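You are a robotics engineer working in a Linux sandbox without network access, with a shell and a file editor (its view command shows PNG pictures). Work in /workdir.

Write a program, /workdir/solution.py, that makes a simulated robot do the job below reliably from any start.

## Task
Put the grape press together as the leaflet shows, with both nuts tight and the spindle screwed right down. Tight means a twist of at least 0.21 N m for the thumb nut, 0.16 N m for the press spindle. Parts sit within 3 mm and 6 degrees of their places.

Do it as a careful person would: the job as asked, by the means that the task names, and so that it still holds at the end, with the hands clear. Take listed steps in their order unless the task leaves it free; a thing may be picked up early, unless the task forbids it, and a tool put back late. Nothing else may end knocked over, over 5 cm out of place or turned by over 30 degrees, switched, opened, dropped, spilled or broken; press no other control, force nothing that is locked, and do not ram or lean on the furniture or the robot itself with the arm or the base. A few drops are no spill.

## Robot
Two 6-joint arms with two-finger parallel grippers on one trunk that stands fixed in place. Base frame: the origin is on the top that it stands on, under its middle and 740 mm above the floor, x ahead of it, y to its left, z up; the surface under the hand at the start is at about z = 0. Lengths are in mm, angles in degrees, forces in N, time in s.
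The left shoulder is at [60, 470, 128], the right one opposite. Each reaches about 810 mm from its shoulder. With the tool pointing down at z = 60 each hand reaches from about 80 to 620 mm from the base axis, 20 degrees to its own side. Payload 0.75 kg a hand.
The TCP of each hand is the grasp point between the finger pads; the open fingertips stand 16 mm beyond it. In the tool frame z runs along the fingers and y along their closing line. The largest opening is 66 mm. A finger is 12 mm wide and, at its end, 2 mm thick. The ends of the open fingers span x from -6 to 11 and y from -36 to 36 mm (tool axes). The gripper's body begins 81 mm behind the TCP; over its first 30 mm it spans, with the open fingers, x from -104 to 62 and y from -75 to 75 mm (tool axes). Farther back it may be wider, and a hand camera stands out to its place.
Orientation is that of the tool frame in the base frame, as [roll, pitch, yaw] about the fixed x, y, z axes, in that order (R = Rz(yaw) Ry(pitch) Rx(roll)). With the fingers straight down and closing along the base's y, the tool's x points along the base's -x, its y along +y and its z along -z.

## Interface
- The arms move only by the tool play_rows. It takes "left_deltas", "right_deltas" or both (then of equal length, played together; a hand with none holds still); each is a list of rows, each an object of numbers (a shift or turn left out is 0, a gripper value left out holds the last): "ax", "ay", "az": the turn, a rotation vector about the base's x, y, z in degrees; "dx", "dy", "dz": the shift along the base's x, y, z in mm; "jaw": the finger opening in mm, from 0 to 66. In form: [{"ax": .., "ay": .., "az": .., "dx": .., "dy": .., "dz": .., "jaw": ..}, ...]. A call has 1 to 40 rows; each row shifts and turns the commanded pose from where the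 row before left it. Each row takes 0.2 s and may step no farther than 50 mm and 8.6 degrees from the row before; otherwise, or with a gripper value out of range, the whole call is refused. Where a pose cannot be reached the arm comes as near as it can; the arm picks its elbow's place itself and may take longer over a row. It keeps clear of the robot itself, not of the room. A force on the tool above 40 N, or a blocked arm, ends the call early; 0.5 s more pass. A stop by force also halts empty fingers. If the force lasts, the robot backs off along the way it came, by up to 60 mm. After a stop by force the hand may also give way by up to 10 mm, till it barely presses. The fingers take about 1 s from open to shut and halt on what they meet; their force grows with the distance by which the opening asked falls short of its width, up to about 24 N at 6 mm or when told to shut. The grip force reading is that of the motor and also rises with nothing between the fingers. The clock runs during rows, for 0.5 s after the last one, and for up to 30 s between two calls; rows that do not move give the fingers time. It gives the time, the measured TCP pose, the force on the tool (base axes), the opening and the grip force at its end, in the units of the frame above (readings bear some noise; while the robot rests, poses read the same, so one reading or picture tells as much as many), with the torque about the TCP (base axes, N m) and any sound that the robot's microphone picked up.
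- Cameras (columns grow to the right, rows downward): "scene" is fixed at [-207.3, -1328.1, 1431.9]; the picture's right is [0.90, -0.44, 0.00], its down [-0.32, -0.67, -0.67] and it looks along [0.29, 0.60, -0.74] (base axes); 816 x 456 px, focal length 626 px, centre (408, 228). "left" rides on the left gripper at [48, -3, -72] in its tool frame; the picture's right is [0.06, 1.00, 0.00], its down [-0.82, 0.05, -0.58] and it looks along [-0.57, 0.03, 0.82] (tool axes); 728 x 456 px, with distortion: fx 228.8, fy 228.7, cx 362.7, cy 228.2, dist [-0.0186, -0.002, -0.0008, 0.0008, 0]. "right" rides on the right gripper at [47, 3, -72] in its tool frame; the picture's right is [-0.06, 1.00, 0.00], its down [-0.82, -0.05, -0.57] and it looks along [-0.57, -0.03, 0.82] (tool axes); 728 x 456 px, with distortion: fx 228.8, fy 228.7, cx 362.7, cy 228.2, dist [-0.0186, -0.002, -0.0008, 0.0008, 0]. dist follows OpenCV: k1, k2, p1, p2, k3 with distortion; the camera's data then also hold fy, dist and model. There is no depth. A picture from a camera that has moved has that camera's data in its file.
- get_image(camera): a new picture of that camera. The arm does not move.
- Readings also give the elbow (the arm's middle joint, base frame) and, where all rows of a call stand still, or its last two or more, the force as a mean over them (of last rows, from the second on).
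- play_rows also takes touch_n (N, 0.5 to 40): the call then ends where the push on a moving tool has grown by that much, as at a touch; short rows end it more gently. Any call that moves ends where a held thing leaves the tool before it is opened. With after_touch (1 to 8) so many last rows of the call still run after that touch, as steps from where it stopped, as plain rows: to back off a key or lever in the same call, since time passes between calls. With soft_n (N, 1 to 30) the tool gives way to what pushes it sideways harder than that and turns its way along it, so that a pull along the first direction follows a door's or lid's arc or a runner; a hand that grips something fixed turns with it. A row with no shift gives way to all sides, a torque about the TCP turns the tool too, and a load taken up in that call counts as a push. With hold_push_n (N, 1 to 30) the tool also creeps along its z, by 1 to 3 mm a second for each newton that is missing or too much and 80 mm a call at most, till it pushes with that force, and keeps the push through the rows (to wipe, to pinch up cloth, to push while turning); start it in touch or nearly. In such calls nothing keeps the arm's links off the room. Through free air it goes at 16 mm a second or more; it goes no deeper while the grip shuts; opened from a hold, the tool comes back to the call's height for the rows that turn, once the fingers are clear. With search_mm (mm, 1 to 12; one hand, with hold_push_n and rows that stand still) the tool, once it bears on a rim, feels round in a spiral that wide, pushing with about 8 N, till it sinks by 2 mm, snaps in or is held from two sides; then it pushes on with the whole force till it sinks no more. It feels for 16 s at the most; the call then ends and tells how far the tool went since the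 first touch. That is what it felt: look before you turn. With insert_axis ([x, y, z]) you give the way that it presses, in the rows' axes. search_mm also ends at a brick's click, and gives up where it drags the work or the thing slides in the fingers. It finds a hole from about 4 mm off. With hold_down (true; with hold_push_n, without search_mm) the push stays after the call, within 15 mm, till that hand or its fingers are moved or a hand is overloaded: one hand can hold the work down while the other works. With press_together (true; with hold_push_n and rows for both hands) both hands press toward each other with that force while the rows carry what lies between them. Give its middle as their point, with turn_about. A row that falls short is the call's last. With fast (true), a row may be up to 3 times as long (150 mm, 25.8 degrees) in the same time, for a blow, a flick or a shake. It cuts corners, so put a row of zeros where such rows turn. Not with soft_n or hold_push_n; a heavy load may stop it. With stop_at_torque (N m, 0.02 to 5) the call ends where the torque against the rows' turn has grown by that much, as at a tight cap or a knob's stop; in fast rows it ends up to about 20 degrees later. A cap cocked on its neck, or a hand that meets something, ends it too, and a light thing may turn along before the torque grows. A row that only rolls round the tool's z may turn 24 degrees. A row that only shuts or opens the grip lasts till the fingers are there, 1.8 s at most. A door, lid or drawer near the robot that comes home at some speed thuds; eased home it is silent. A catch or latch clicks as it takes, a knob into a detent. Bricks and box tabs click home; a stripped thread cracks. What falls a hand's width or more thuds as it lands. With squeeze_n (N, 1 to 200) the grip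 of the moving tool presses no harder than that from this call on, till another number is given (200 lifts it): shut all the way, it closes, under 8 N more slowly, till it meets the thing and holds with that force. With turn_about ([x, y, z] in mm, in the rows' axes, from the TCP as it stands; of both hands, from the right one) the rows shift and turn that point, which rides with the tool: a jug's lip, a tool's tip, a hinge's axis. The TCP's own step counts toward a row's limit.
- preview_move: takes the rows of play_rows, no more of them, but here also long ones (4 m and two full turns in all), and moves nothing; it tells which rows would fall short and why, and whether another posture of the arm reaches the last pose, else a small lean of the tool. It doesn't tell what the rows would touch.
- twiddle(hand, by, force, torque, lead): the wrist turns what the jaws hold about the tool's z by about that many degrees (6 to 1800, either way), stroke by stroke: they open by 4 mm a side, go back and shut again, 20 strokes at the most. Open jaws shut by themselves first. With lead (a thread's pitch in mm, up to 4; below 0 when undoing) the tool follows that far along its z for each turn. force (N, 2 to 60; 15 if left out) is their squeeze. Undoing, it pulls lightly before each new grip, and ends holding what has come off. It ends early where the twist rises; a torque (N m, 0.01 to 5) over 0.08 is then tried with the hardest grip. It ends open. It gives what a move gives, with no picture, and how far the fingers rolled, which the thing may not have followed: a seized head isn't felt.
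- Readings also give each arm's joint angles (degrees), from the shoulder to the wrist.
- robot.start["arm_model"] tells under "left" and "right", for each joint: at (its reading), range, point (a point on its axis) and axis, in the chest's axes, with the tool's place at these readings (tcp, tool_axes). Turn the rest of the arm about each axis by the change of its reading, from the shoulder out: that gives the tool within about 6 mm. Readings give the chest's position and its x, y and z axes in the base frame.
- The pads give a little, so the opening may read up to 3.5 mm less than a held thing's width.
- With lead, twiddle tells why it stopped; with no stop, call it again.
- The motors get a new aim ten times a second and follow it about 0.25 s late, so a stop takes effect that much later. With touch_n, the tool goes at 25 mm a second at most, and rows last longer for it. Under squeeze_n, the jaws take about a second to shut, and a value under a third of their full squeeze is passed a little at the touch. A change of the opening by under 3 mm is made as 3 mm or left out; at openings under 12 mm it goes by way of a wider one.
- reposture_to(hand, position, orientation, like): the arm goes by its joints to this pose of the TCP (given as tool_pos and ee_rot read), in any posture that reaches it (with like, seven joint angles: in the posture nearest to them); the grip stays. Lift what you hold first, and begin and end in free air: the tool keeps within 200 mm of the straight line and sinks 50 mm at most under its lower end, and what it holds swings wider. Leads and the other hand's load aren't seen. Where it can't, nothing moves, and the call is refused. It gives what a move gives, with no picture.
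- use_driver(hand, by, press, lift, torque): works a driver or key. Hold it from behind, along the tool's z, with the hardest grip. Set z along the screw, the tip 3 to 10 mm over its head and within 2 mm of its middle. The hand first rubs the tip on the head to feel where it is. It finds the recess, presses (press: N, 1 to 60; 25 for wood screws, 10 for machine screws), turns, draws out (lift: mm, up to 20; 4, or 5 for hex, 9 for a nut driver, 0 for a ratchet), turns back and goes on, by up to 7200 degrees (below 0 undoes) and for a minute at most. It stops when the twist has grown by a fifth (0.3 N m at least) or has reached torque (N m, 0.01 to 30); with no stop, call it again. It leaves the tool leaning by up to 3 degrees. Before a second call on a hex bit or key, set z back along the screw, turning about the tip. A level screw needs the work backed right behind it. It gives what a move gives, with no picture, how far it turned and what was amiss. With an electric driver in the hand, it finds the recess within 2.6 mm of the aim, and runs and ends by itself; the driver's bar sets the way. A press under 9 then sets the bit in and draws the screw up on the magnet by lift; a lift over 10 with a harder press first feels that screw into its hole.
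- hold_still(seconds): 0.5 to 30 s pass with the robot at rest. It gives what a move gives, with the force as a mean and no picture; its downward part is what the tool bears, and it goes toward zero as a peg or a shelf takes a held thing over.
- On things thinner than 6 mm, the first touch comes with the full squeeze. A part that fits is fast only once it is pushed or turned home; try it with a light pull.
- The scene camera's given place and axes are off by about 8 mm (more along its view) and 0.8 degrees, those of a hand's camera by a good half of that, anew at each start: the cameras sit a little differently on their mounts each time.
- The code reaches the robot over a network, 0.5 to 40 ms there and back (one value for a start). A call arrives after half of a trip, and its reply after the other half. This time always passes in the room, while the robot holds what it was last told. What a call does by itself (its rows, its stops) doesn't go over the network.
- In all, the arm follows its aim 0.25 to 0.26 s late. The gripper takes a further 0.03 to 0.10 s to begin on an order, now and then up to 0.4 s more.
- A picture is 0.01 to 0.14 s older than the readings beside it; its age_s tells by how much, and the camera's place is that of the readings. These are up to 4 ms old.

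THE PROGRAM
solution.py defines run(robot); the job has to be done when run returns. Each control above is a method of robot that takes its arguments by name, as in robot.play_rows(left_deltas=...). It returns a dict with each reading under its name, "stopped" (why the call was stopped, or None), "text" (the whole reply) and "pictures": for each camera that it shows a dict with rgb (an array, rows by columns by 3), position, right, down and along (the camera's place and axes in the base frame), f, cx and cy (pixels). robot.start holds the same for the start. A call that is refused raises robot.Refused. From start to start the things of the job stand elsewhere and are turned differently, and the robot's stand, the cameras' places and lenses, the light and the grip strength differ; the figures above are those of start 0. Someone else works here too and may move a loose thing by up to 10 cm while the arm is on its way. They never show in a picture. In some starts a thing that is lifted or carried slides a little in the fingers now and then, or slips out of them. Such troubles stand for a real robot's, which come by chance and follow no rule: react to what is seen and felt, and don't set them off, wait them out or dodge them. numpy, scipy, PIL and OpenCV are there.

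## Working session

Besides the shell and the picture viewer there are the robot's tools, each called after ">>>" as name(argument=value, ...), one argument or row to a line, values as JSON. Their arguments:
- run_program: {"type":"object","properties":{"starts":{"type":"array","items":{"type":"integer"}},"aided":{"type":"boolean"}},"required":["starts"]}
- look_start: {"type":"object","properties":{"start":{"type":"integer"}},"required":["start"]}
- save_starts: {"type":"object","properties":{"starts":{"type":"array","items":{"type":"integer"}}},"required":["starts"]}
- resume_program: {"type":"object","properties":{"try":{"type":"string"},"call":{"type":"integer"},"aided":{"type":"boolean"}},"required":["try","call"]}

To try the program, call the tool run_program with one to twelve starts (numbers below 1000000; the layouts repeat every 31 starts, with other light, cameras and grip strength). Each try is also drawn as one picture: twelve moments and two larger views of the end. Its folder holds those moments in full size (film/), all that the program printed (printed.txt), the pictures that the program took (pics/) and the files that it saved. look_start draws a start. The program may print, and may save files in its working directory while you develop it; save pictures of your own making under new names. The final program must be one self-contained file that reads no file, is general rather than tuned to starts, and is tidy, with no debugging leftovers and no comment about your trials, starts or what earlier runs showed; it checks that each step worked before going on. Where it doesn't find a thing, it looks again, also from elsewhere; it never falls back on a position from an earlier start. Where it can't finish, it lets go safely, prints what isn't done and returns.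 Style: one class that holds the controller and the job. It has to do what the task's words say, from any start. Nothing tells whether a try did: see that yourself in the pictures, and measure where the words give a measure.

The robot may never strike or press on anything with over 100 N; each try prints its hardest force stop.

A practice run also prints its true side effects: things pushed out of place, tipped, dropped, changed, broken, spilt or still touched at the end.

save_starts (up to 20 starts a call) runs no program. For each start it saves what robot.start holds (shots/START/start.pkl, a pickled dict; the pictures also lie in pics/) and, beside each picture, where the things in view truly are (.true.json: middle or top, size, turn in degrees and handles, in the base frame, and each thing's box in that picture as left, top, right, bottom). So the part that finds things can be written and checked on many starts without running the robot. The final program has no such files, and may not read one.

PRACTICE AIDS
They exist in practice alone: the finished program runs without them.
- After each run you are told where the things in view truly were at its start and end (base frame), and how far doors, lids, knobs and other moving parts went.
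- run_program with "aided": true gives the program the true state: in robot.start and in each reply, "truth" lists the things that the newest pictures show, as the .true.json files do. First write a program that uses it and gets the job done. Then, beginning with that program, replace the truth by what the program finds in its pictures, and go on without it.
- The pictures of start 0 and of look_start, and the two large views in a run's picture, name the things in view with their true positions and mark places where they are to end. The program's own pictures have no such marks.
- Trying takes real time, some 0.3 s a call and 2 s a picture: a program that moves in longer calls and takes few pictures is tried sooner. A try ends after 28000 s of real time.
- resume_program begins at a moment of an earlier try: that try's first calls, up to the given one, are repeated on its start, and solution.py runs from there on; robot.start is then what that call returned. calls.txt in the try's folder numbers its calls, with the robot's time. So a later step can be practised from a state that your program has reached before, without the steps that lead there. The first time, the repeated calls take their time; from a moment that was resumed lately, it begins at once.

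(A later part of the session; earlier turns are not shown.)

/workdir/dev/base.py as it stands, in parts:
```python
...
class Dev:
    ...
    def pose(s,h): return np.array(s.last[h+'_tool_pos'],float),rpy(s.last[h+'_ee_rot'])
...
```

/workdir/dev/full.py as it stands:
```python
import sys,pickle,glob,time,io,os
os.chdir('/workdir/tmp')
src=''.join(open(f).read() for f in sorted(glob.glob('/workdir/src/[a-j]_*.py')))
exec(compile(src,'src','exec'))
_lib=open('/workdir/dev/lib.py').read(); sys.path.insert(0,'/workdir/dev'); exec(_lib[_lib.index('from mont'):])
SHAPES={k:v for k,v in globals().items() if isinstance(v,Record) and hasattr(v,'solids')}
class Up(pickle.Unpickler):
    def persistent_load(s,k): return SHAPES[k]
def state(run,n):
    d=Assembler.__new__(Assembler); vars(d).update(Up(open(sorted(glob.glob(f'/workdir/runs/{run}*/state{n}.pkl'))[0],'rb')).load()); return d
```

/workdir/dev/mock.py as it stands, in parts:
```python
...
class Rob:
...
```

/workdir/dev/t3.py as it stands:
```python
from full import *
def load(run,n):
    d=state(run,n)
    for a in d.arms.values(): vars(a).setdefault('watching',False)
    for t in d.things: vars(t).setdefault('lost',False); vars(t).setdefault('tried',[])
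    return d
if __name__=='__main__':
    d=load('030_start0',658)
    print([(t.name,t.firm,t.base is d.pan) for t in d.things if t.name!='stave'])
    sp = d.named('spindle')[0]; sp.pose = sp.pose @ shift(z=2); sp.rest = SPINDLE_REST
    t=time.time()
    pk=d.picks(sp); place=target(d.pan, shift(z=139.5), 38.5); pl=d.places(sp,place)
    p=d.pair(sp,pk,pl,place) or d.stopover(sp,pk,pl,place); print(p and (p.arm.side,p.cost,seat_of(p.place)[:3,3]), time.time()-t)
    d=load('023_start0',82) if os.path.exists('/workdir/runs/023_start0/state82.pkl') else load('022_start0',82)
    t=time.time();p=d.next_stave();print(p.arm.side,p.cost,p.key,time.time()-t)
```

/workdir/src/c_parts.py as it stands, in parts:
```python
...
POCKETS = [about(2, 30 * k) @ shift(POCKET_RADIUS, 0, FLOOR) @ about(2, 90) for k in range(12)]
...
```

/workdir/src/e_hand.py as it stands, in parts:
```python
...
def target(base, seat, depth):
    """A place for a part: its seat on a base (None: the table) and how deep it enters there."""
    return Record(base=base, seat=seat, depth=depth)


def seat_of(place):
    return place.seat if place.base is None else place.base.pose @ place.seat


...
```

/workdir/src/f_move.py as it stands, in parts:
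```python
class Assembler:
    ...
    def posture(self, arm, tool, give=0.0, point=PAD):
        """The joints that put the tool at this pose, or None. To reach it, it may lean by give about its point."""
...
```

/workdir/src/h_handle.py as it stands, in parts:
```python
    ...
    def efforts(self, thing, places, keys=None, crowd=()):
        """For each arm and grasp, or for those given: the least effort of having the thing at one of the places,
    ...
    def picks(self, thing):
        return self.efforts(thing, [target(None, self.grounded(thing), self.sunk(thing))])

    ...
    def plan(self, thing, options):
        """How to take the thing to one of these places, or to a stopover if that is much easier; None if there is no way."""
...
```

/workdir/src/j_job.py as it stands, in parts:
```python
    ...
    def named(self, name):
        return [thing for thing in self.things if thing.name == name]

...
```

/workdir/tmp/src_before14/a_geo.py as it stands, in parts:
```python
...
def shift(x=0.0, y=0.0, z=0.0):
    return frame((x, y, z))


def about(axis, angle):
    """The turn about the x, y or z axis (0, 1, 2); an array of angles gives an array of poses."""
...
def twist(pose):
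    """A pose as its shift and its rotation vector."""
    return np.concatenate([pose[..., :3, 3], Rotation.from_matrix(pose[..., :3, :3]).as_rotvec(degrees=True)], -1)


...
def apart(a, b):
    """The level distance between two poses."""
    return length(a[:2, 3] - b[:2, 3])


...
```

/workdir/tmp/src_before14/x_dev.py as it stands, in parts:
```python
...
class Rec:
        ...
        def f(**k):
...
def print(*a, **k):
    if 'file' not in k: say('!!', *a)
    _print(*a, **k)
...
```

>>> run_program(
  starts=[23,54,17,48],
  aided=true,
)

```text
start 23: the program ran to its end; ended at 338 s after 159 calls; force stops 0; side effects: none; picture: runs/051_start23/film.png
truly, at the start (base frame, mm): grape press pan middle [290.0, -142.0, 94.0], turned -178.0 degrees; drain board middle [509.0, -231.0, 17.0], turned 173.0 degrees; oak stave middle [237.0, 196.0, 51.0], turned -90.0 degrees; oak stave middle [237.0, 150.0, 51.0], turned -90.0 degrees; oak stave middle [236.0, 104.0, 51.0], turned -90.0 degrees; oak stave middle [291.0, 196.0, 51.0], turned -90.0 degrees; oak stave middle [291.0, 150.0, 51.0], turned -90.0 degrees; oak stave middle [290.0, 104.0, 51.0], turned -90.0 degrees; oak stave middle [273.0, -309.0, 51.0], turned -91.0 degrees; oak stave middle [272.0, -355.0, 51.0], turned -91.0 degrees; oak stave middle [270.0, -401.0, 51.0], turned -91.0 degrees; oak stave middle [327.0, -311.0, 51.0], turned -91.0 degrees; oak stave middle [326.0, -357.0, 51.0], turned -91.0 degrees; oak stave middle [324.0, -403.0, 51.0], turned -91.0 degrees; basket hoop middle [447.0, 112.0, 9.0], turned 25.0 degrees; pressing plate middle [510.0, -449.0, 43.0], turned -96.0 degrees
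truly, at the end (base frame, mm): grape press pan middle [290.0, -142.0, 94.0], turned -178.0 degrees; drain board middle [509.0, -231.0, 17.0], turned 173.0 degrees; oak stave middle [237.0, 196.0, 51.0], turned -90.0 degrees; oak stave middle [237.0, 150.0, 51.0], turned -90.0 degrees; oak stave middle [236.0, 104.0, 51.0], turned -90.0 degrees; oak stave middle [291.0, 196.0, 51.0], turned -90.0 degrees; oak stave middle [291.0, 150.0, 51.0], turned -90.0 degrees; oak stave middle [290.0, 104.0, 51.0], turned -90.0 degrees; oak stave middle [273.0, -309.0, 51.0], turned -91.0 degrees; oak stave middle [272.0, -355.0, 51.0], turned -91.0 degrees; oak stave middle [270.0, -401.0, 51.0], turned -91.0 degrees; oak stave middle [327.0, -311.0, 51.0], turned -91.0 degrees; oak stave middle [326.0, -357.0, 51.0], turned -91.0 degrees; oak stave middle [324.0, -403.0, 51.0], turned -91.0 degrees; basket hoop middle [290.0, -154.0, 49.0], turned 41.0 degrees; pressing plate middle [510.0, -449.0, 43.0], turned -96.0 degrees
Setback: the beam has moved.
FAILED 159 IndexError('list index out of range')

start 54: the program ran to its end; ended at 478 s after 237 calls; force stops 0; side effects: none; picture: runs/051_start54/film.png
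truly, at the start (base frame, mm): grape press pan middle [290.0, -142.0, 94.0], turned -178.0 degrees; drain board middle [509.0, -231.0, 17.0], turned 173.0 degrees; oak stave middle [237.0, 196.0, 51.0], turned -90.0 degrees; oak stave middle [237.0, 150.0, 51.0], turned -90.0 degrees; oak stave middle [236.0, 104.0, 51.0], turned -90.0 degrees; oak stave middle [291.0, 196.0, 51.0], turned -90.0 degrees; oak stave middle [291.0, 150.0, 51.0], turned -90.0 degrees; oak stave middle [290.0, 104.0, 51.0], turned -90.0 degrees; oak stave middle [273.0, -309.0, 51.0], turned -91.0 degrees; oak stave middle [272.0, -355.0, 51.0], turned -91.0 degrees; oak stave middle [270.0, -401.0, 51.0], turned -91.0 degrees; oak stave middle [327.0, -311.0, 51.0], turned -91.0 degrees; oak stave middle [326.0, -357.0, 51.0], turned -91.0 degrees; oak stave middle [324.0, -403.0, 51.0], turned -91.0 degrees; basket hoop middle [447.0, 112.0, 9.0], turned 25.0 degrees; pressing plate middle [510.0, -449.0, 43.0], turned -96.0 degrees
truly, at the end (base frame, mm): grape press pan middle [290.0, -142.0, 94.0], turned -178.0 degrees; drain board middle [509.0, -231.0, 17.0], turned 173.0 degrees; oak stave middle [237.0, 196.0, 51.0], turned -90.0 degrees; oak stave middle [237.0, 150.0, 51.0], turned -90.0 degrees; oak stave middle [236.0, 104.0, 51.0], turned -90.0 degrees; oak stave middle [291.0, 196.0, 51.0], turned -90.0 degrees; oak stave middle [291.0, 150.0, 51.0], turned -90.0 degrees; oak stave middle [290.0, 104.0, 51.0], turned -90.0 degrees; oak stave middle [273.0, -309.0, 51.0], turned -91.0 degrees; oak stave middle [272.0, -355.0, 51.0], turned -91.0 degrees; oak stave middle [270.0, -401.0, 51.0], turned -91.0 degrees; oak stave middle [327.0, -311.0, 51.0], turned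 -91.0 degrees; oak stave middle [326.0, -357.0, 51.0], turned -91.0 degrees; oak stave middle [324.0, -403.0, 51.0], turned -91.0 degrees; basket hoop middle [292.0, -150.0, 49.0], turned 88.0 degrees; pressing plate middle [510.0, -449.0, 43.0], turned -96.0 degrees
Setback: the hoop has moved.
FAILED 237 IndexError('list index out of range')

start 17: the program ran to its end; ended at 382 s after 192 calls; force stops 0; side effects: none; picture: runs/051_start17/film.png
truly, at the start (base frame, mm): grape press pan middle [351.0, -33.0, 94.0], turned -86.0 degrees; drain board middle [416.0, -255.0, 17.0], turned -92.0 degrees; oak stave middle [277.0, 261.0, 51.0], turned -99.0 degrees; oak stave middle [270.0, 216.0, 51.0], turned -99.0 degrees; oak stave middle [263.0, 170.0, 51.0], turned -99.0 degrees; oak stave middle [331.0, 253.0, 51.0], turned -99.0 degrees; oak stave middle [324.0, 208.0, 51.0], turned -99.0 degrees; oak stave middle [317.0, 162.0, 51.0], turned -99.0 degrees; oak stave middle [185.0, -218.0, 51.0], turned -90.0 degrees; oak stave middle [185.0, -264.0, 51.0], turned -90.0 degrees; oak stave middle [185.0, -310.0, 51.0], turned -90.0 degrees; oak stave middle [239.0, -218.0, 51.0], turned -90.0 degrees; oak stave middle [239.0, -264.0, 51.0], turned -90.0 degrees; oak stave middle [239.0, -310.0, 51.0], turned -90.0 degrees; basket hoop middle [469.0, 222.0, 9.0], turned -82.0 degrees; pressing plate middle [572.0, -441.0, 43.0], turned 30.0 degrees
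truly, at the end (base frame, mm): grape press pan middle [351.0, -33.0, 94.0], turned -86.0 degrees; drain board middle [416.0, -255.0, 17.0], turned -92.0 degrees; oak stave middle [277.0, 261.0, 51.0], turned -99.0 degrees; oak stave middle [270.0, 216.0, 51.0], turned -99.0 degrees; oak stave middle [263.0, 170.0, 51.0], turned -99.0 degrees; oak stave middle [331.0, 253.0, 51.0], turned -99.0 degrees; oak stave middle [324.0, 208.0, 51.0], turned -99.0 degrees; oak stave middle [317.0, 162.0, 51.0], turned -99.0 degrees; oak stave middle [185.0, -218.0, 51.0], turned -90.0 degrees; oak stave middle [185.0, -264.0, 51.0], turned -90.0 degrees; oak stave middle [185.0, -310.0, 51.0], turned -90.0 degrees; oak stave middle [239.0, -218.0, 51.0], turned -90.0 degrees; oak stave middle [239.0, -264.0, 51.0], turned -90.0 degrees; oak stave middle [239.0, -310.0, 51.0], turned -90.0 degrees; basket hoop middle [469.0, 222.0, 9.0], turned -82.0 degrees; pressing plate middle [572.0, -441.0, 43.0], turned 30.0 degrees
Fitted: 1 x beam.
Setback: a place is out of reach.

start 48: the program ran to its end; ended at 387 s after 188 calls; force stops 0; side effects: none; picture: runs/051_start48/film.png
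truly, at the start (base frame, mm): grape press pan middle [351.0, -33.0, 94.0], turned -86.0 degrees; drain board middle [416.0, -255.0, 17.0], turned -92.0 degrees; oak stave middle [277.0, 261.0, 51.0], turned -99.0 degrees; oak stave middle [270.0, 216.0, 51.0], turned -99.0 degrees; oak stave middle [263.0, 170.0, 51.0], turned -99.0 degrees; oak stave middle [331.0, 253.0, 51.0], turned -99.0 degrees; oak stave middle [324.0, 208.0, 51.0], turned -99.0 degrees; oak stave middle [317.0, 162.0, 51.0], turned -99.0 degrees; oak stave middle [185.0, -218.0, 51.0], turned -90.0 degrees; oak stave middle [185.0, -264.0, 51.0], turned -90.0 degrees; oak stave middle [185.0, -310.0, 51.0], turned -90.0 degrees; oak stave middle [239.0, -218.0, 51.0], turned -90.0 degrees; oak stave middle [239.0, -264.0, 51.0], turned -90.0 degrees; oak stave middle [239.0, -310.0, 51.0], turned -90.0 degrees; basket hoop middle [469.0, 222.0, 9.0], turned -82.0 degrees; pressing plate middle [572.0, -441.0, 43.0], turned 30.0 degrees
truly, at the end (base frame, mm): grape press pan middle [351.0, -33.0, 94.0], turned -85.0 degrees; drain board middle [416.0, -255.0, 17.0], turned -92.0 degrees; oak stave middle [277.0, 261.0, 51.0], turned -99.0 degrees; oak stave middle [270.0, 216.0, 51.0], turned -99.0 degrees; oak stave middle [263.0, 170.0, 51.0], turned -99.0 degrees; oak stave middle [331.0, 253.0, 51.0], turned -99.0 degrees; oak stave middle [324.0, 208.0, 51.0], turned -99.0 degrees; oak stave middle [317.0, 162.0, 51.0], turned -99.0 degrees; oak stave middle [185.0, -264.0, 51.0], turned -90.0 degrees; oak stave middle [185.0, -310.0, 51.0], turned -90.0 degrees; oak stave middle [239.0, -218.0, 51.0], turned -90.0 degrees; oak stave middle [239.0, -264.0, 51.0], turned -90.0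 degrees; oak stave middle [239.0, -310.0, 51.0], turned -90.0 degrees; basket hoop middle [469.0, 222.0, 9.0], turned -82.0 degrees; pressing plate middle [572.0, -441.0, 43.0], turned 30.0 degrees; press crossbar middle [362.0, -31.0, 164.0], turned 94.0 degrees
Fitted: 1 x beam.
```

```bash
cd /workdir/runs; for s in 23 54; do grep -E '^(thing|picks|==|!!)| pick |  gap' 051_start$s/log.txt | cut -c1-420; done; for s in 17 48; do grep -E '^(thing thumb|==|!!)| pick |  gap|reach|robot' 051_start$s/log.txt | cut -c1-260; done
```

```text
== stock call 101 t=252 cpu=103
thing pan [ 285.9 -155.3    0.    -0.    -0.  -178.3]
thing leaflet [ 594.  -133.1    1.8   -0.1    0.2   -3. ]
thing rack [ 292.8 -359.2   -0.1   -0.1    0.2  -91.5]
thing rack [261.  148.4   0.3  -0.1   0.3 -90.4]
thing hoop [444.7 110.4  -0.9   0.8   0.6 -15.3]
thing beam [542.9 332.8  -0.5   0.4   0.9 -14.8]
thing thumb nut [117.   52.2  -1.4   0.1   0.1  -4.6]
thing thumb nut [292.3 290.7  -1.4   0.   -0.6  -1.5]
thing pressing plate [ 504.5 -452.6   -1.9    0.     0.3    6.5]
thing block [ 207.  -541.9    2.5    0.     0.9    6.3]
thing spindle [ 246.5 -532.2    7.9   -0.4   -0.1   -1.7]
thing drain board [ 505.  -234.4   -0.3    0.9   -0.4   -0.2]
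101 pick hoop left at [444.7 110.4  -0.9] w 19 tilt 21 cost 3.4 to [ 285.9 -155.3   38. ]
112   gap 18.4
== hoop call 120 t=284 cpu=105
120 pick beam left at [542.9 332.8  -0.5] w 32 tilt 1 cost 0.2 to [433. 100.   0.]
!! Setback: the beam has moved.
== trouble call 140 t=315 cpu=113
== recovered call 141 t=315 cpu=113
141 pick beam left at [544.2 421.1  -1. ] w 32 tilt 9 cost 1.0 to [433. 100.   0.]
152   gap 32.0
== stopover call 159 t=338 cpu=113
picks {('left', 0): np.float64(0.2), ('left', 1): np.float64(0.6), ('left', 2): np.float64(1.1), ('left', 3): np.float64(1.7), ('left', 4): np.float64(2.6), ('left', 5): np.float64(1.0), ('left', 6): np.float64(1.8), ('left', 7): np.float64(2.4), ('left', 9): np.float64(1.4), ('left', 10): np.float64(2.1), ('left', 11): np.float64(3.6), ('left', 12): np.float64(3.8), ('left', 13): np.float64(4.1), ('left', 14): np.fl
!! FAILED 159 IndexError('list index out of range')
== end call 159 t=338 cpu=114
== stock call 181 t=397 cpu=131
thing pan [ 286.1 -155.     0.    -0.    -0.  -178.5]
thing leaflet [ 595.3 -130.1    0.5    0.1   -0.    -3. ]
thing rack [ 292.4 -359.3    0.5   -0.4    0.7  -91.4]
thing rack [261.8 149.4   0.2  -0.    0.2 -90.5]
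thing hoop [444.2 112.3  -0.3   0.5   0.4  -4.3]
thing beam [543.2 334.   -1.7   0.7   0.6 -14.9]
thing thumb nut [117.2  52.3  -2.1   0.1   0.2  -3.5]
thing thumb nut [292.5 291.1  -2.3  -0.3  -0.8  -0.9]
thing pressing plate [ 504.6 -452.9   -0.4    0.1    0.2    5.1]
thing spindle [ 246.6 -532.7    6.6    0.2   -0.1   -2. ]
thing drain board [ 506.1 -235.5    2.2    0.1   -2.3    2. ]
181 pick hoop left at [444.2 112.3  -0.3] w 19 tilt 21 cost 3.3 to [ 286.1 -155.    38. ]
!! Setback: the hoop has moved.
== trouble call 199 t=422 cpu=135
== recovered call 200 t=422 cpu=135
200 pick hoop left at [427.9 205.8  -0.7] w 19 tilt 24 cost 3.5 to [ 286.1 -155.    38. ]
212   gap 16.7
== hoop call 219 t=453 cpu=137
219 pick beam left at [543.2 334.   -1.7] w 32 tilt 1 cost 0.2 to [433. 100.   0.]
230   gap 31.7
== stopover call 237 t=478 cpu=138
picks {('left', 0): np.float64(0.2), ('left', 1): np.float64(0.6), ('left', 2): np.float64(1.1), ('left', 3): np.float64(1.7), ('left', 4): np.float64(2.6), ('left', 5): np.float64(1.0), ('left', 6): np.float64(1.8), ('left', 7): np.float64(2.4), ('left', 9): np.float64(1.4), ('left', 10): np.float64(2.1), ('left', 11): np.float64(3.6), ('left', 12): np.float64(3.8), ('left', 13): np.float64(4.1), ('left', 14): np.fl
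!! FAILED 237 IndexError('list index out of range')
== end call 237 t=478 cpu=138
== stock call 79 t=211 cpu=99
thing thumb nut [ 91.7 350.2  -0.3  -0.2   0.1   1.5]
thing thumb nut [ 79.4 228.   -0.6   0.1   0.1   0.1]
79 pick beam left at [570.8 414.   -0.6] w 32 tilt 25 cost 1.7 to [360.6 -31.8 150. ]
92   gap 32.0
== beam call 126 t=287 cpu=100
!! Fitted: 1 x beam.
126 pick thumb nut left at [ 91.7 350.2  -0.3] w 30 tilt 24 cost 10.6 to [170. -10.   0.]
137   gap 27.2
144 pick thumb nut right at [170. -10.   0.] w 30 tilt 10 cost 3.3 to [ 369.  -146.   175.4]
!! Setback: a place is out of reach.
== trouble call 150 t=327 cpu=104
== recovered call 153 t=330 cpu=104
153 pick thumb nut right at [166.   -5.5   0.1] w 30 tilt 20 cost 3.4 to [ 369.  -146.   175.4]
165   gap 26.9
== thumb nut call 192 t=382 cpu=107
== end call 192 t=382 cpu=107
== stock call 79 t=214 cpu=101
thing thumb nut [ 93.4 349.3   0.2   0.    0.1  -7.3]
thing thumb nut [ 79.9 227.1  -1.   -0.   -0.    2.3]
79 pick beam left at [572.6 414.7  -0.3] w 32 tilt 25 cost 1.7 to [362.5 -31.9 150. ]
93   gap 31.8
== beam call 131 t=300 cpu=106
!! Fitted: 1 x beam.
131 pick thumb nut left at [ 93.4 349.3   0.2] w 30 tilt 24 cost 10.3 to [170.  30.   0.]
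141   gap 26.9
147 pick thumb nut right at [170.  30.   0.] w 30 tilt 20 cost 3.5 to [ 371.9 -145.4  175.5]
162   gap 26.9
== thumb nut call 188 t=387 cpu=111
== end call 188 t=387 cpu=111
```

```bash
cd /workdir/dev; grep '^picks' ../runs/051_start23/log.txt | sed 's/np.float64//g; s/[() ]//g' | grep -o "'right'.*" | cut -c1-400; cat > b23.py <<'EOF'
from mock import *
import full
def make(run='051_start23',n=101):
    d=load(run,n); d.__class__=Mock; d.robot=Rob(); d.log=[]; d.mishaps=(Setback,Rob.Refused); d.lever=lambda arm:(True,.5)
    for t,p in list(zip(d.named('stave'),POCKETS))+[(d.named('hoop')[0],shift(z=100)),(d.named('pressing plate')[0],shift(z=40.5)),(d.named('drain board')[0],shift(z=24))]:
        t.base,t.firm,t.pose=d.pan,True,d.pan.pose@p
    return d
if __name__=='__main__':
    d=make(); beam=d.named('beam')[0]; seat=target(d.pan,shift(z=150),38)
    print({k:float(round(v[0],1)) for k,v in d.efforts(beam,[seat]).items()})
    for k in range(5):
        d=make(); d.random=np.random.default_rng(k); beam=d.named('beam')[0]; beam.pose=shift(0,88*(k%2))@beam.pose
        p=d.plan(beam,[target(d.pan,shift(z=150),38)]); beam.pose=seat_of(p.place); q=d.plan(beam,[target(d.pan,shift(z=150),38)])
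        print(twist(beam.pose)[[0,1,5]],round(p.cost,1),q.key,round(q.cost,1),d.posture(q.arm,beam.pose@q.turn@q.hold),d.posture(q.arm,seat_of(q.place)@q.hold))
    beam.pose=shift(433,100)@about(2,-81); print({k:float(round(v[0],1)) for k,v in d.picks(beam).items() if k[0]=='right'})
    M,F=pickle.load(open('/workdir/runs/051_start54/meta.pkl','rb'))
    print([(f[0],round(float(f[5]),2)) for f in F if f[2]=='BLOCK' and apart(f[4],shift(207,-542))<25])
EOF
python b23.py
```

```text
'right',22:7.2,'right',26:6.4}places{'right',0:0.3,'right',1:0.6,'right',2:1.4,'right',3:2.3,'right',5:0.9,'right',6:1.3,'right',9:1.7,'right',10:4.7}Traceback (most recent call last):
  File "/workdir/dev/b23.py", line 9, in <module>
    d=make(); beam=d.named('beam')[0]; seat=target(d.pan,shift(z=150),38)
  File "/workdir/dev/b23.py", line 4, in make
    d=load(run,n); d.__class__=Mock; d.robot=Rob(); d.log=[]; d.mishaps=(Setback,Rob.Refused); d.lever=lambda arm:(True,.5)
  File "/workdir/dev/t3.py", line 3, in load
    d=state(run,n)
  File "/workdir/dev/full.py", line 10, in state
    d=Assembler.__new__(Assembler); vars(d).update(Up(open(sorted(glob.glob(f'/workdir/runs/{run}*/state{n}.pkl'))[0],'rb')).load()); return d
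                                                   ~~~~~~~~~~~~~~~~~~~~~~~~~~~~~~~~~~~~~~~~~~~~~~~~~~~~~~~~~~~~~~~~~~~~~~~~~~~~~~^^
AttributeError: Can't get attribute 'Refused' on <module '__main__' from '/workdir/dev/b23.py'>
```

```bash
cd /workdir; ls src dev; wc -l src/*.py
```

```text
dev:
a6.py
acc.py
b23.py
base.py
base17.py
cal.py
cal0.pkl
cal9.pkl
det.py
dims.py
e1.py
e2.py
e3.py
e4.py
e5.py
e6.py
e7.py
f_pan.py
fm.py
fr.py
fr2.py
full.py
geo.py
j1.py
j2.py
k1.pkl
k1.py
k2.py
k3.pkl
k3.py
k4.py
k5.pkl
k5.py
k6.py
lay.py
lg
lib.py
m_pan.py
mock.py
mont.py
n17.py
n23.py
old_draw_pan.txt
pan.pkl
plot.py
pv.py
pv2.py
rb.py
reach.py
rmock.py
sh.py
sm.py
sp1.py
sp2.py
sp3.py
sp4.py
sub.py
t.py
t10.py
t11.py
t12.py
t13.py
t14.py
t15.py
t2.py
t20.py
t21.py
t22.py
t23.py
t24.py
t25.py
t26.py
t27.py
t28.py
t3.py
t30.py
t31.py
t32.py
t33.py
t34.py
t35.py
t36.py
t37.py
t38.py
t4.py
t40.py
t41.py
t42.py
t43.py
t44.py
t45.py
t46.py
t47.py
t48.py
t49.py
t5.py
t50.py
t51.py
t52.py
t6.py
t7.py
t8.py
t9.py
up2.py
up23.py

src:
a_geo.py
b_shape.py
build.sh
c_parts.py
d_see.py
e_hand.py
f_move.py
final.sh
fix1024.txt
g_look.py
h_handle.py
i_screw.py
j_job.py
s0.py
s1.py
s2.py
s3.py
s4.py
s5.py
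s6.py
x_dev.py
x_prev.py
x_survey.py
   179 src/a_geo.py
   115 src/b_shape.py
   110 src/c_parts.py
   308 src/d_see.py
   137 src/e_hand.py
   233 src/f_move.py
   216 src/g_look.py
   451 src/h_handle.py
   157 src/i_screw.py
   285 src/j_job.py
     5 src/s0.py
     7 src/s1.py
     6 src/s2.py
    22 src/s3.py
    14 src/s4.py
    15 src/s5.py
    51 src/s6.py
   111 src/x_dev.py
    14 src/x_prev.py
    65 src/x_survey.py
  2501 total
```

```bash
cd /workdir; cat dev/b23.py; cat src/s6.py; cat src/final.sh
```

```text
from mock import *
import full
def make(run='051_start23',n=101):
    d=load(run,n); d.__class__=Mock; d.robot=Rob(); d.log=[]; d.mishaps=(Setback,Rob.Refused); d.lever=lambda arm:(True,.5)
    for t,p in list(zip(d.named('stave'),POCKETS))+[(d.named('hoop')[0],shift(z=100)),(d.named('pressing plate')[0],shift(z=40.5)),(d.named('drain board')[0],shift(z=24))]:
        t.base,t.firm,t.pose=d.pan,True,d.pan.pose@p
    return d
if __name__=='__main__':
    d=make(); beam=d.named('beam')[0]; seat=target(d.pan,shift(z=150),38)
    print({k:float(round(v[0],1)) for k,v in d.efforts(beam,[seat]).items()})
    for k in range(5):
        d=make(); d.random=np.random.default_rng(k); beam=d.named('beam')[0]; beam.pose=shift(0,88*(k%2))@beam.pose
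        p=d.plan(beam,[target(d.pan,shift(z=150),38)]); beam.pose=seat_of(p.place); q=d.plan(beam,[target(d.pan,shift(z=150),38)])
        print(twist(beam.pose)[[0,1,5]],round(p.cost,1),q.key,round(q.cost,1),d.posture(q.arm,beam.pose@q.turn@q.hold),d.posture(q.arm,seat_of(q.place)@q.hold))
    beam.pose=shift(433,100)@about(2,-81); print({k:float(round(v[0],1)) for k,v in d.picks(beam).items() if k[0]=='right'})
    M,F=pickle.load(open('/workdir/runs/051_start54/meta.pkl','rb'))
    print([(f[0],round(float(f[5]),2)) for f in F if f[2]=='BLOCK' and apart(f[4],shift(207,-542))<25])
MOST_TRIES = 4
def script(d):
    d.prepare(); d.mark('stock'); CUR.n = 1
    for t in d.things:
        if t.name != 'stave': say('thing', t.name, twist(t.pose))
    nuts = d.named('thumb nut'); near = [n for n in nuts if apart(n.pose, SHOULDER['left']) < 150]; steps = d.steps()
    def set_on(name, holes, top):
        thing = d.named(name)[0]
        d.persist(lambda: thing.base is not d.pan, d.fit_screw, name, holes, top)
    if near:
        d.assemble(steps[4:5])
        for n in nuts:
            if n is not near[0]: n.name = 'other nut'
        set_on('thumb nut', (min((-115, 115), key=lambda x: carry(d.pan.pose, (x, 0, 0))[1]),), STUD_TOP)
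        return
    hoop, beam = d.named('hoop')[0], d.named('beam')[0]
    def hoop_on():
        p = d.bring(hoop, [target(d.pan, shift(z=38), 0)]); d.put(p.arm, p.place); hoop.firm = True
    d.persist(lambda: not hoop.firm, hoop_on); d.mark('hoop')
    stop = target(None, shift(433, 100) @ about(2, -81), 0); seat = target(d.pan, shift(z=BEAM_SEAT), STUD_TOP - BEAM_SEAT)
    def to_stop():
        picks = d.picks(beam); p = d.pair(beam, picks, d.efforts(beam, [stop], picks)); d.pick(p); d.put(p.arm, p.place)
    d.persist(lambda: apart(beam.pose, stop.seat) > 10, to_stop); d.mark('stopover')
    def forced():
        picks, places = d.picks(beam), d.efforts(beam, [seat])
        say('picks', {k: round(v[0], 1) for k, v in picks.items()}, 'places', {k: round(v[0], 1) for k, v in places.items()})
        keys = [k for k in picks if k in places and k[0] == 'right']; key = ('right', 7) if ('right', 7) in keys else keys[0]
        p = d.pair(beam, {key: picks[key]}, places); d.pick(p); return p
    def plain(arm, goal):
        d.laden = lambda a: False
        try: return Assembler.route(d, arm, goal)
        finally: del d.laden
    def hover(p, tag, n):
        for k in range(n):
            try: d.hover(p.arm, p.place); say('HOVER', tag, 'ok', k); return True
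            except Setback as e: say('HOVER', tag, 'failed', e, p.arm.joints)
    p = forced(); ok = hover(p, 'stair', 3)
    if ok:
        beam.pose = beam.pose; back = target(None, stop.seat @ p.turn, 0)
        back = min((target(None, stop.seat @ t, 0) for t in symmetries(BEAM)), key=lambda b: d.posture(p.arm, b.seat @ inverse(p.arm.grip)) is None)
        try:
            d.put(p.arm, back); d.mark('back')
            p = forced(); d.route = plain
            try: ok = hover(p, 'plain', 3)
            finally: del d.route
            ok = ok or hover(p, 'stair', 3)
        except Setback as e: say('SETBACK', e); ok = False
    if ok: d.finish(p)
    else: d.recover()
    d.assemble(steps[4:5])
    set_on('spindle', (0,), BEAM_SEAT + 28); d.scene('spindle', 'bar', 'pan')
#!/bin/bash
cd /workdir/src
cat [a-j]_*.py > ../solution.py
printf '\n\ndef run(robot):\n    Assembler(robot).do_job()\n' >> ../solution.py
python -m py_compile ../solution.py
```

```bash
cd /workdir/src && ./final.sh; cd ../dev; sed -i 's/^import full$/import full\nclass Refused(Exception): pass/' b23.py; cat mock.py | head -70; timeout 400 python b23.py 2>&1 | tail -15
```

```text
"""kinematic mock: mock.py layout... (planning only)"""
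from t3 import *
import traceback
np.set_printoptions(precision=0,suppress=True,linewidth=200)
class Rob:
    class Refused(Exception): pass
class Mock(Assembler):
    def take_aim(s,arm): arm.sure=True; arm.aim=arm.joints.copy()
    def send(s,arm,aims,jaw=None,**o):
        if jaw is not None: s.set_jaw(arm,jaw)
        if len(aims): arm.joints=np.array(aims[-1]); arm.aim=arm.joints.copy()
        return True
    def play(s,arm,path,learn=False,rest=False,**o):
        if min(joint_room(arm.side,np.array(path)))<-3 and joint_room(arm.side,arm.joints)>-1: s.note(f'<limit {min(joint_room(arm.side,np.array(path))):.0f}>')
        return s.send(arm,path,**o)
    def note(s,t): s.log.append(t)
    def relax(s,arm): pass
    def set_jaw(s,arm,o,**k): arm.gap=o if o else arm.width-1
    def snap(s,arm): return None
    def view(s,shot): return None
    def observe(s,*a,**k): return True
    def behold_member(s,*a): return True
    def last_look(s,*a): return True
    def gauge(s,*a): pass
    def tighten(s,*a): return True,0.4
    def search(s,thing): s.note('<search>'); thing.lost=False
    def sight(s,arm,base): arm.held.pose=s.tool(arm)@arm.grip; return True
    def wind(s,arm,thing,*a,**k):
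        super().wind(arm,thing,*a,**k); return s.height_on_thread(thing)>0
    def pick(s,p):
        s.note(f'{p.thing.name[:3]}.{p.arm.side[0]}{p.width}/{180-tilt(p.thing.pose@p.turn@p.hold):.0f}:{p.cost:.0f}'+('' if p.place.base is s.pan else '>')); super().pick(p)
    def stance(s,t):
        r=super().stance(t); s.note(f'S{r[0].side[0]}{r[2]}'); return r
    def recover(s): s.note('!!'); super().recover()
def layout(k):
    run={0:'030_start0',1:'023_start1',2:'039_start2',3:'039_start3'}.get(k,f'040_start{k}')
    if k==0: run='022_start0'
    if not glob.glob(f'/workdir/runs/{run}'): run=f'043_start{k}'
    D=glob.glob(f'/workdir/runs/{run}')[0]; st=sorted(int(f.split('state')[1][:-4]) for f in glob.glob(D+'/state*.pkl'))[0]
    d=load(run,st); d.__class__=Mock; d.robot=Rob(); d.log=[]; d.wanted=[]
    def put(name,own,pose):
        d.things[:]=[t for t in d.things if t.name!=name]; t=d.add(name,own,pose@looks_of(own)[0].rest); t.rest=looks_of(own)[0].rest
    if k==4: put('spindle',SPINDLE,shift(110,-305)@about(2,-164)); put('drain board',DRAIN,shift(549,-232))
    if k==12: put('spindle',SPINDLE,shift(272,-559)@about(2,-109))
    if k==11: put('leaflet',LEAFLET,shift(606,112))
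    d.unknown=[]; d.wall=max(590,d.pan.pose[1,3]+675)
    return d
def play(d,steps=None):
    t=time.time()
    try: d.assemble(steps or d.steps()); [d.park(a) for a in d.arms.values()]; r='OK'
    except Exception as e: r='FAILED '+repr(e)+(traceback.format_exc() if not isinstance(e,Setback) else '')
    return f'{r} {time.time()-t:.0f}s '+' '.join(d.log)
import full; full.MOST_TRIES=4
if __name__=='__main__':
    for k in map(int,sys.argv[1:]): print(k,play(layout(k)),flush=True)
{('right', 0): 0.3, ('right', 1): 0.6, ('right', 2): 1.3, ('right', 3): 2.4, ('right', 5): 0.9, ('right', 6): 1.3, ('right', 9): 1.7, ('right', 10): 4.7}
[390. 110.  90.] 5.4 ('right', 3) 5.1 [ 54.  56.  43.  24.  56. -45.] [  43.   20.   78.   24.  102. -139.]
[430. -10. 120.] 4.1 ('right', 1) 2.8 [ 47.  55.  41.  14.  79. -76.] [57.  2. 98. -5. 72. 56.]
[390. 110.  90.] 5.4 ('right', 3) 5.1 [ 54.  56.  43.  24.  56. -45.] [  43.   20.   78.   24.  102. -139.]
[450. -50. 120.] 3.7 ('right', 0) 1.6 [ 46.  53.  45.   4.  81. -75.] [53.  6. 93.  4. 79. 50.]
[450. -50. 120.] 3.3 ('right', 0) 1.6 [ 46.  53.  45.   4.  81. -75.] [53.  6. 93.  4. 79. 50.]
{('right', 22): 7.2, ('right', 26): 6.4}
[]
```

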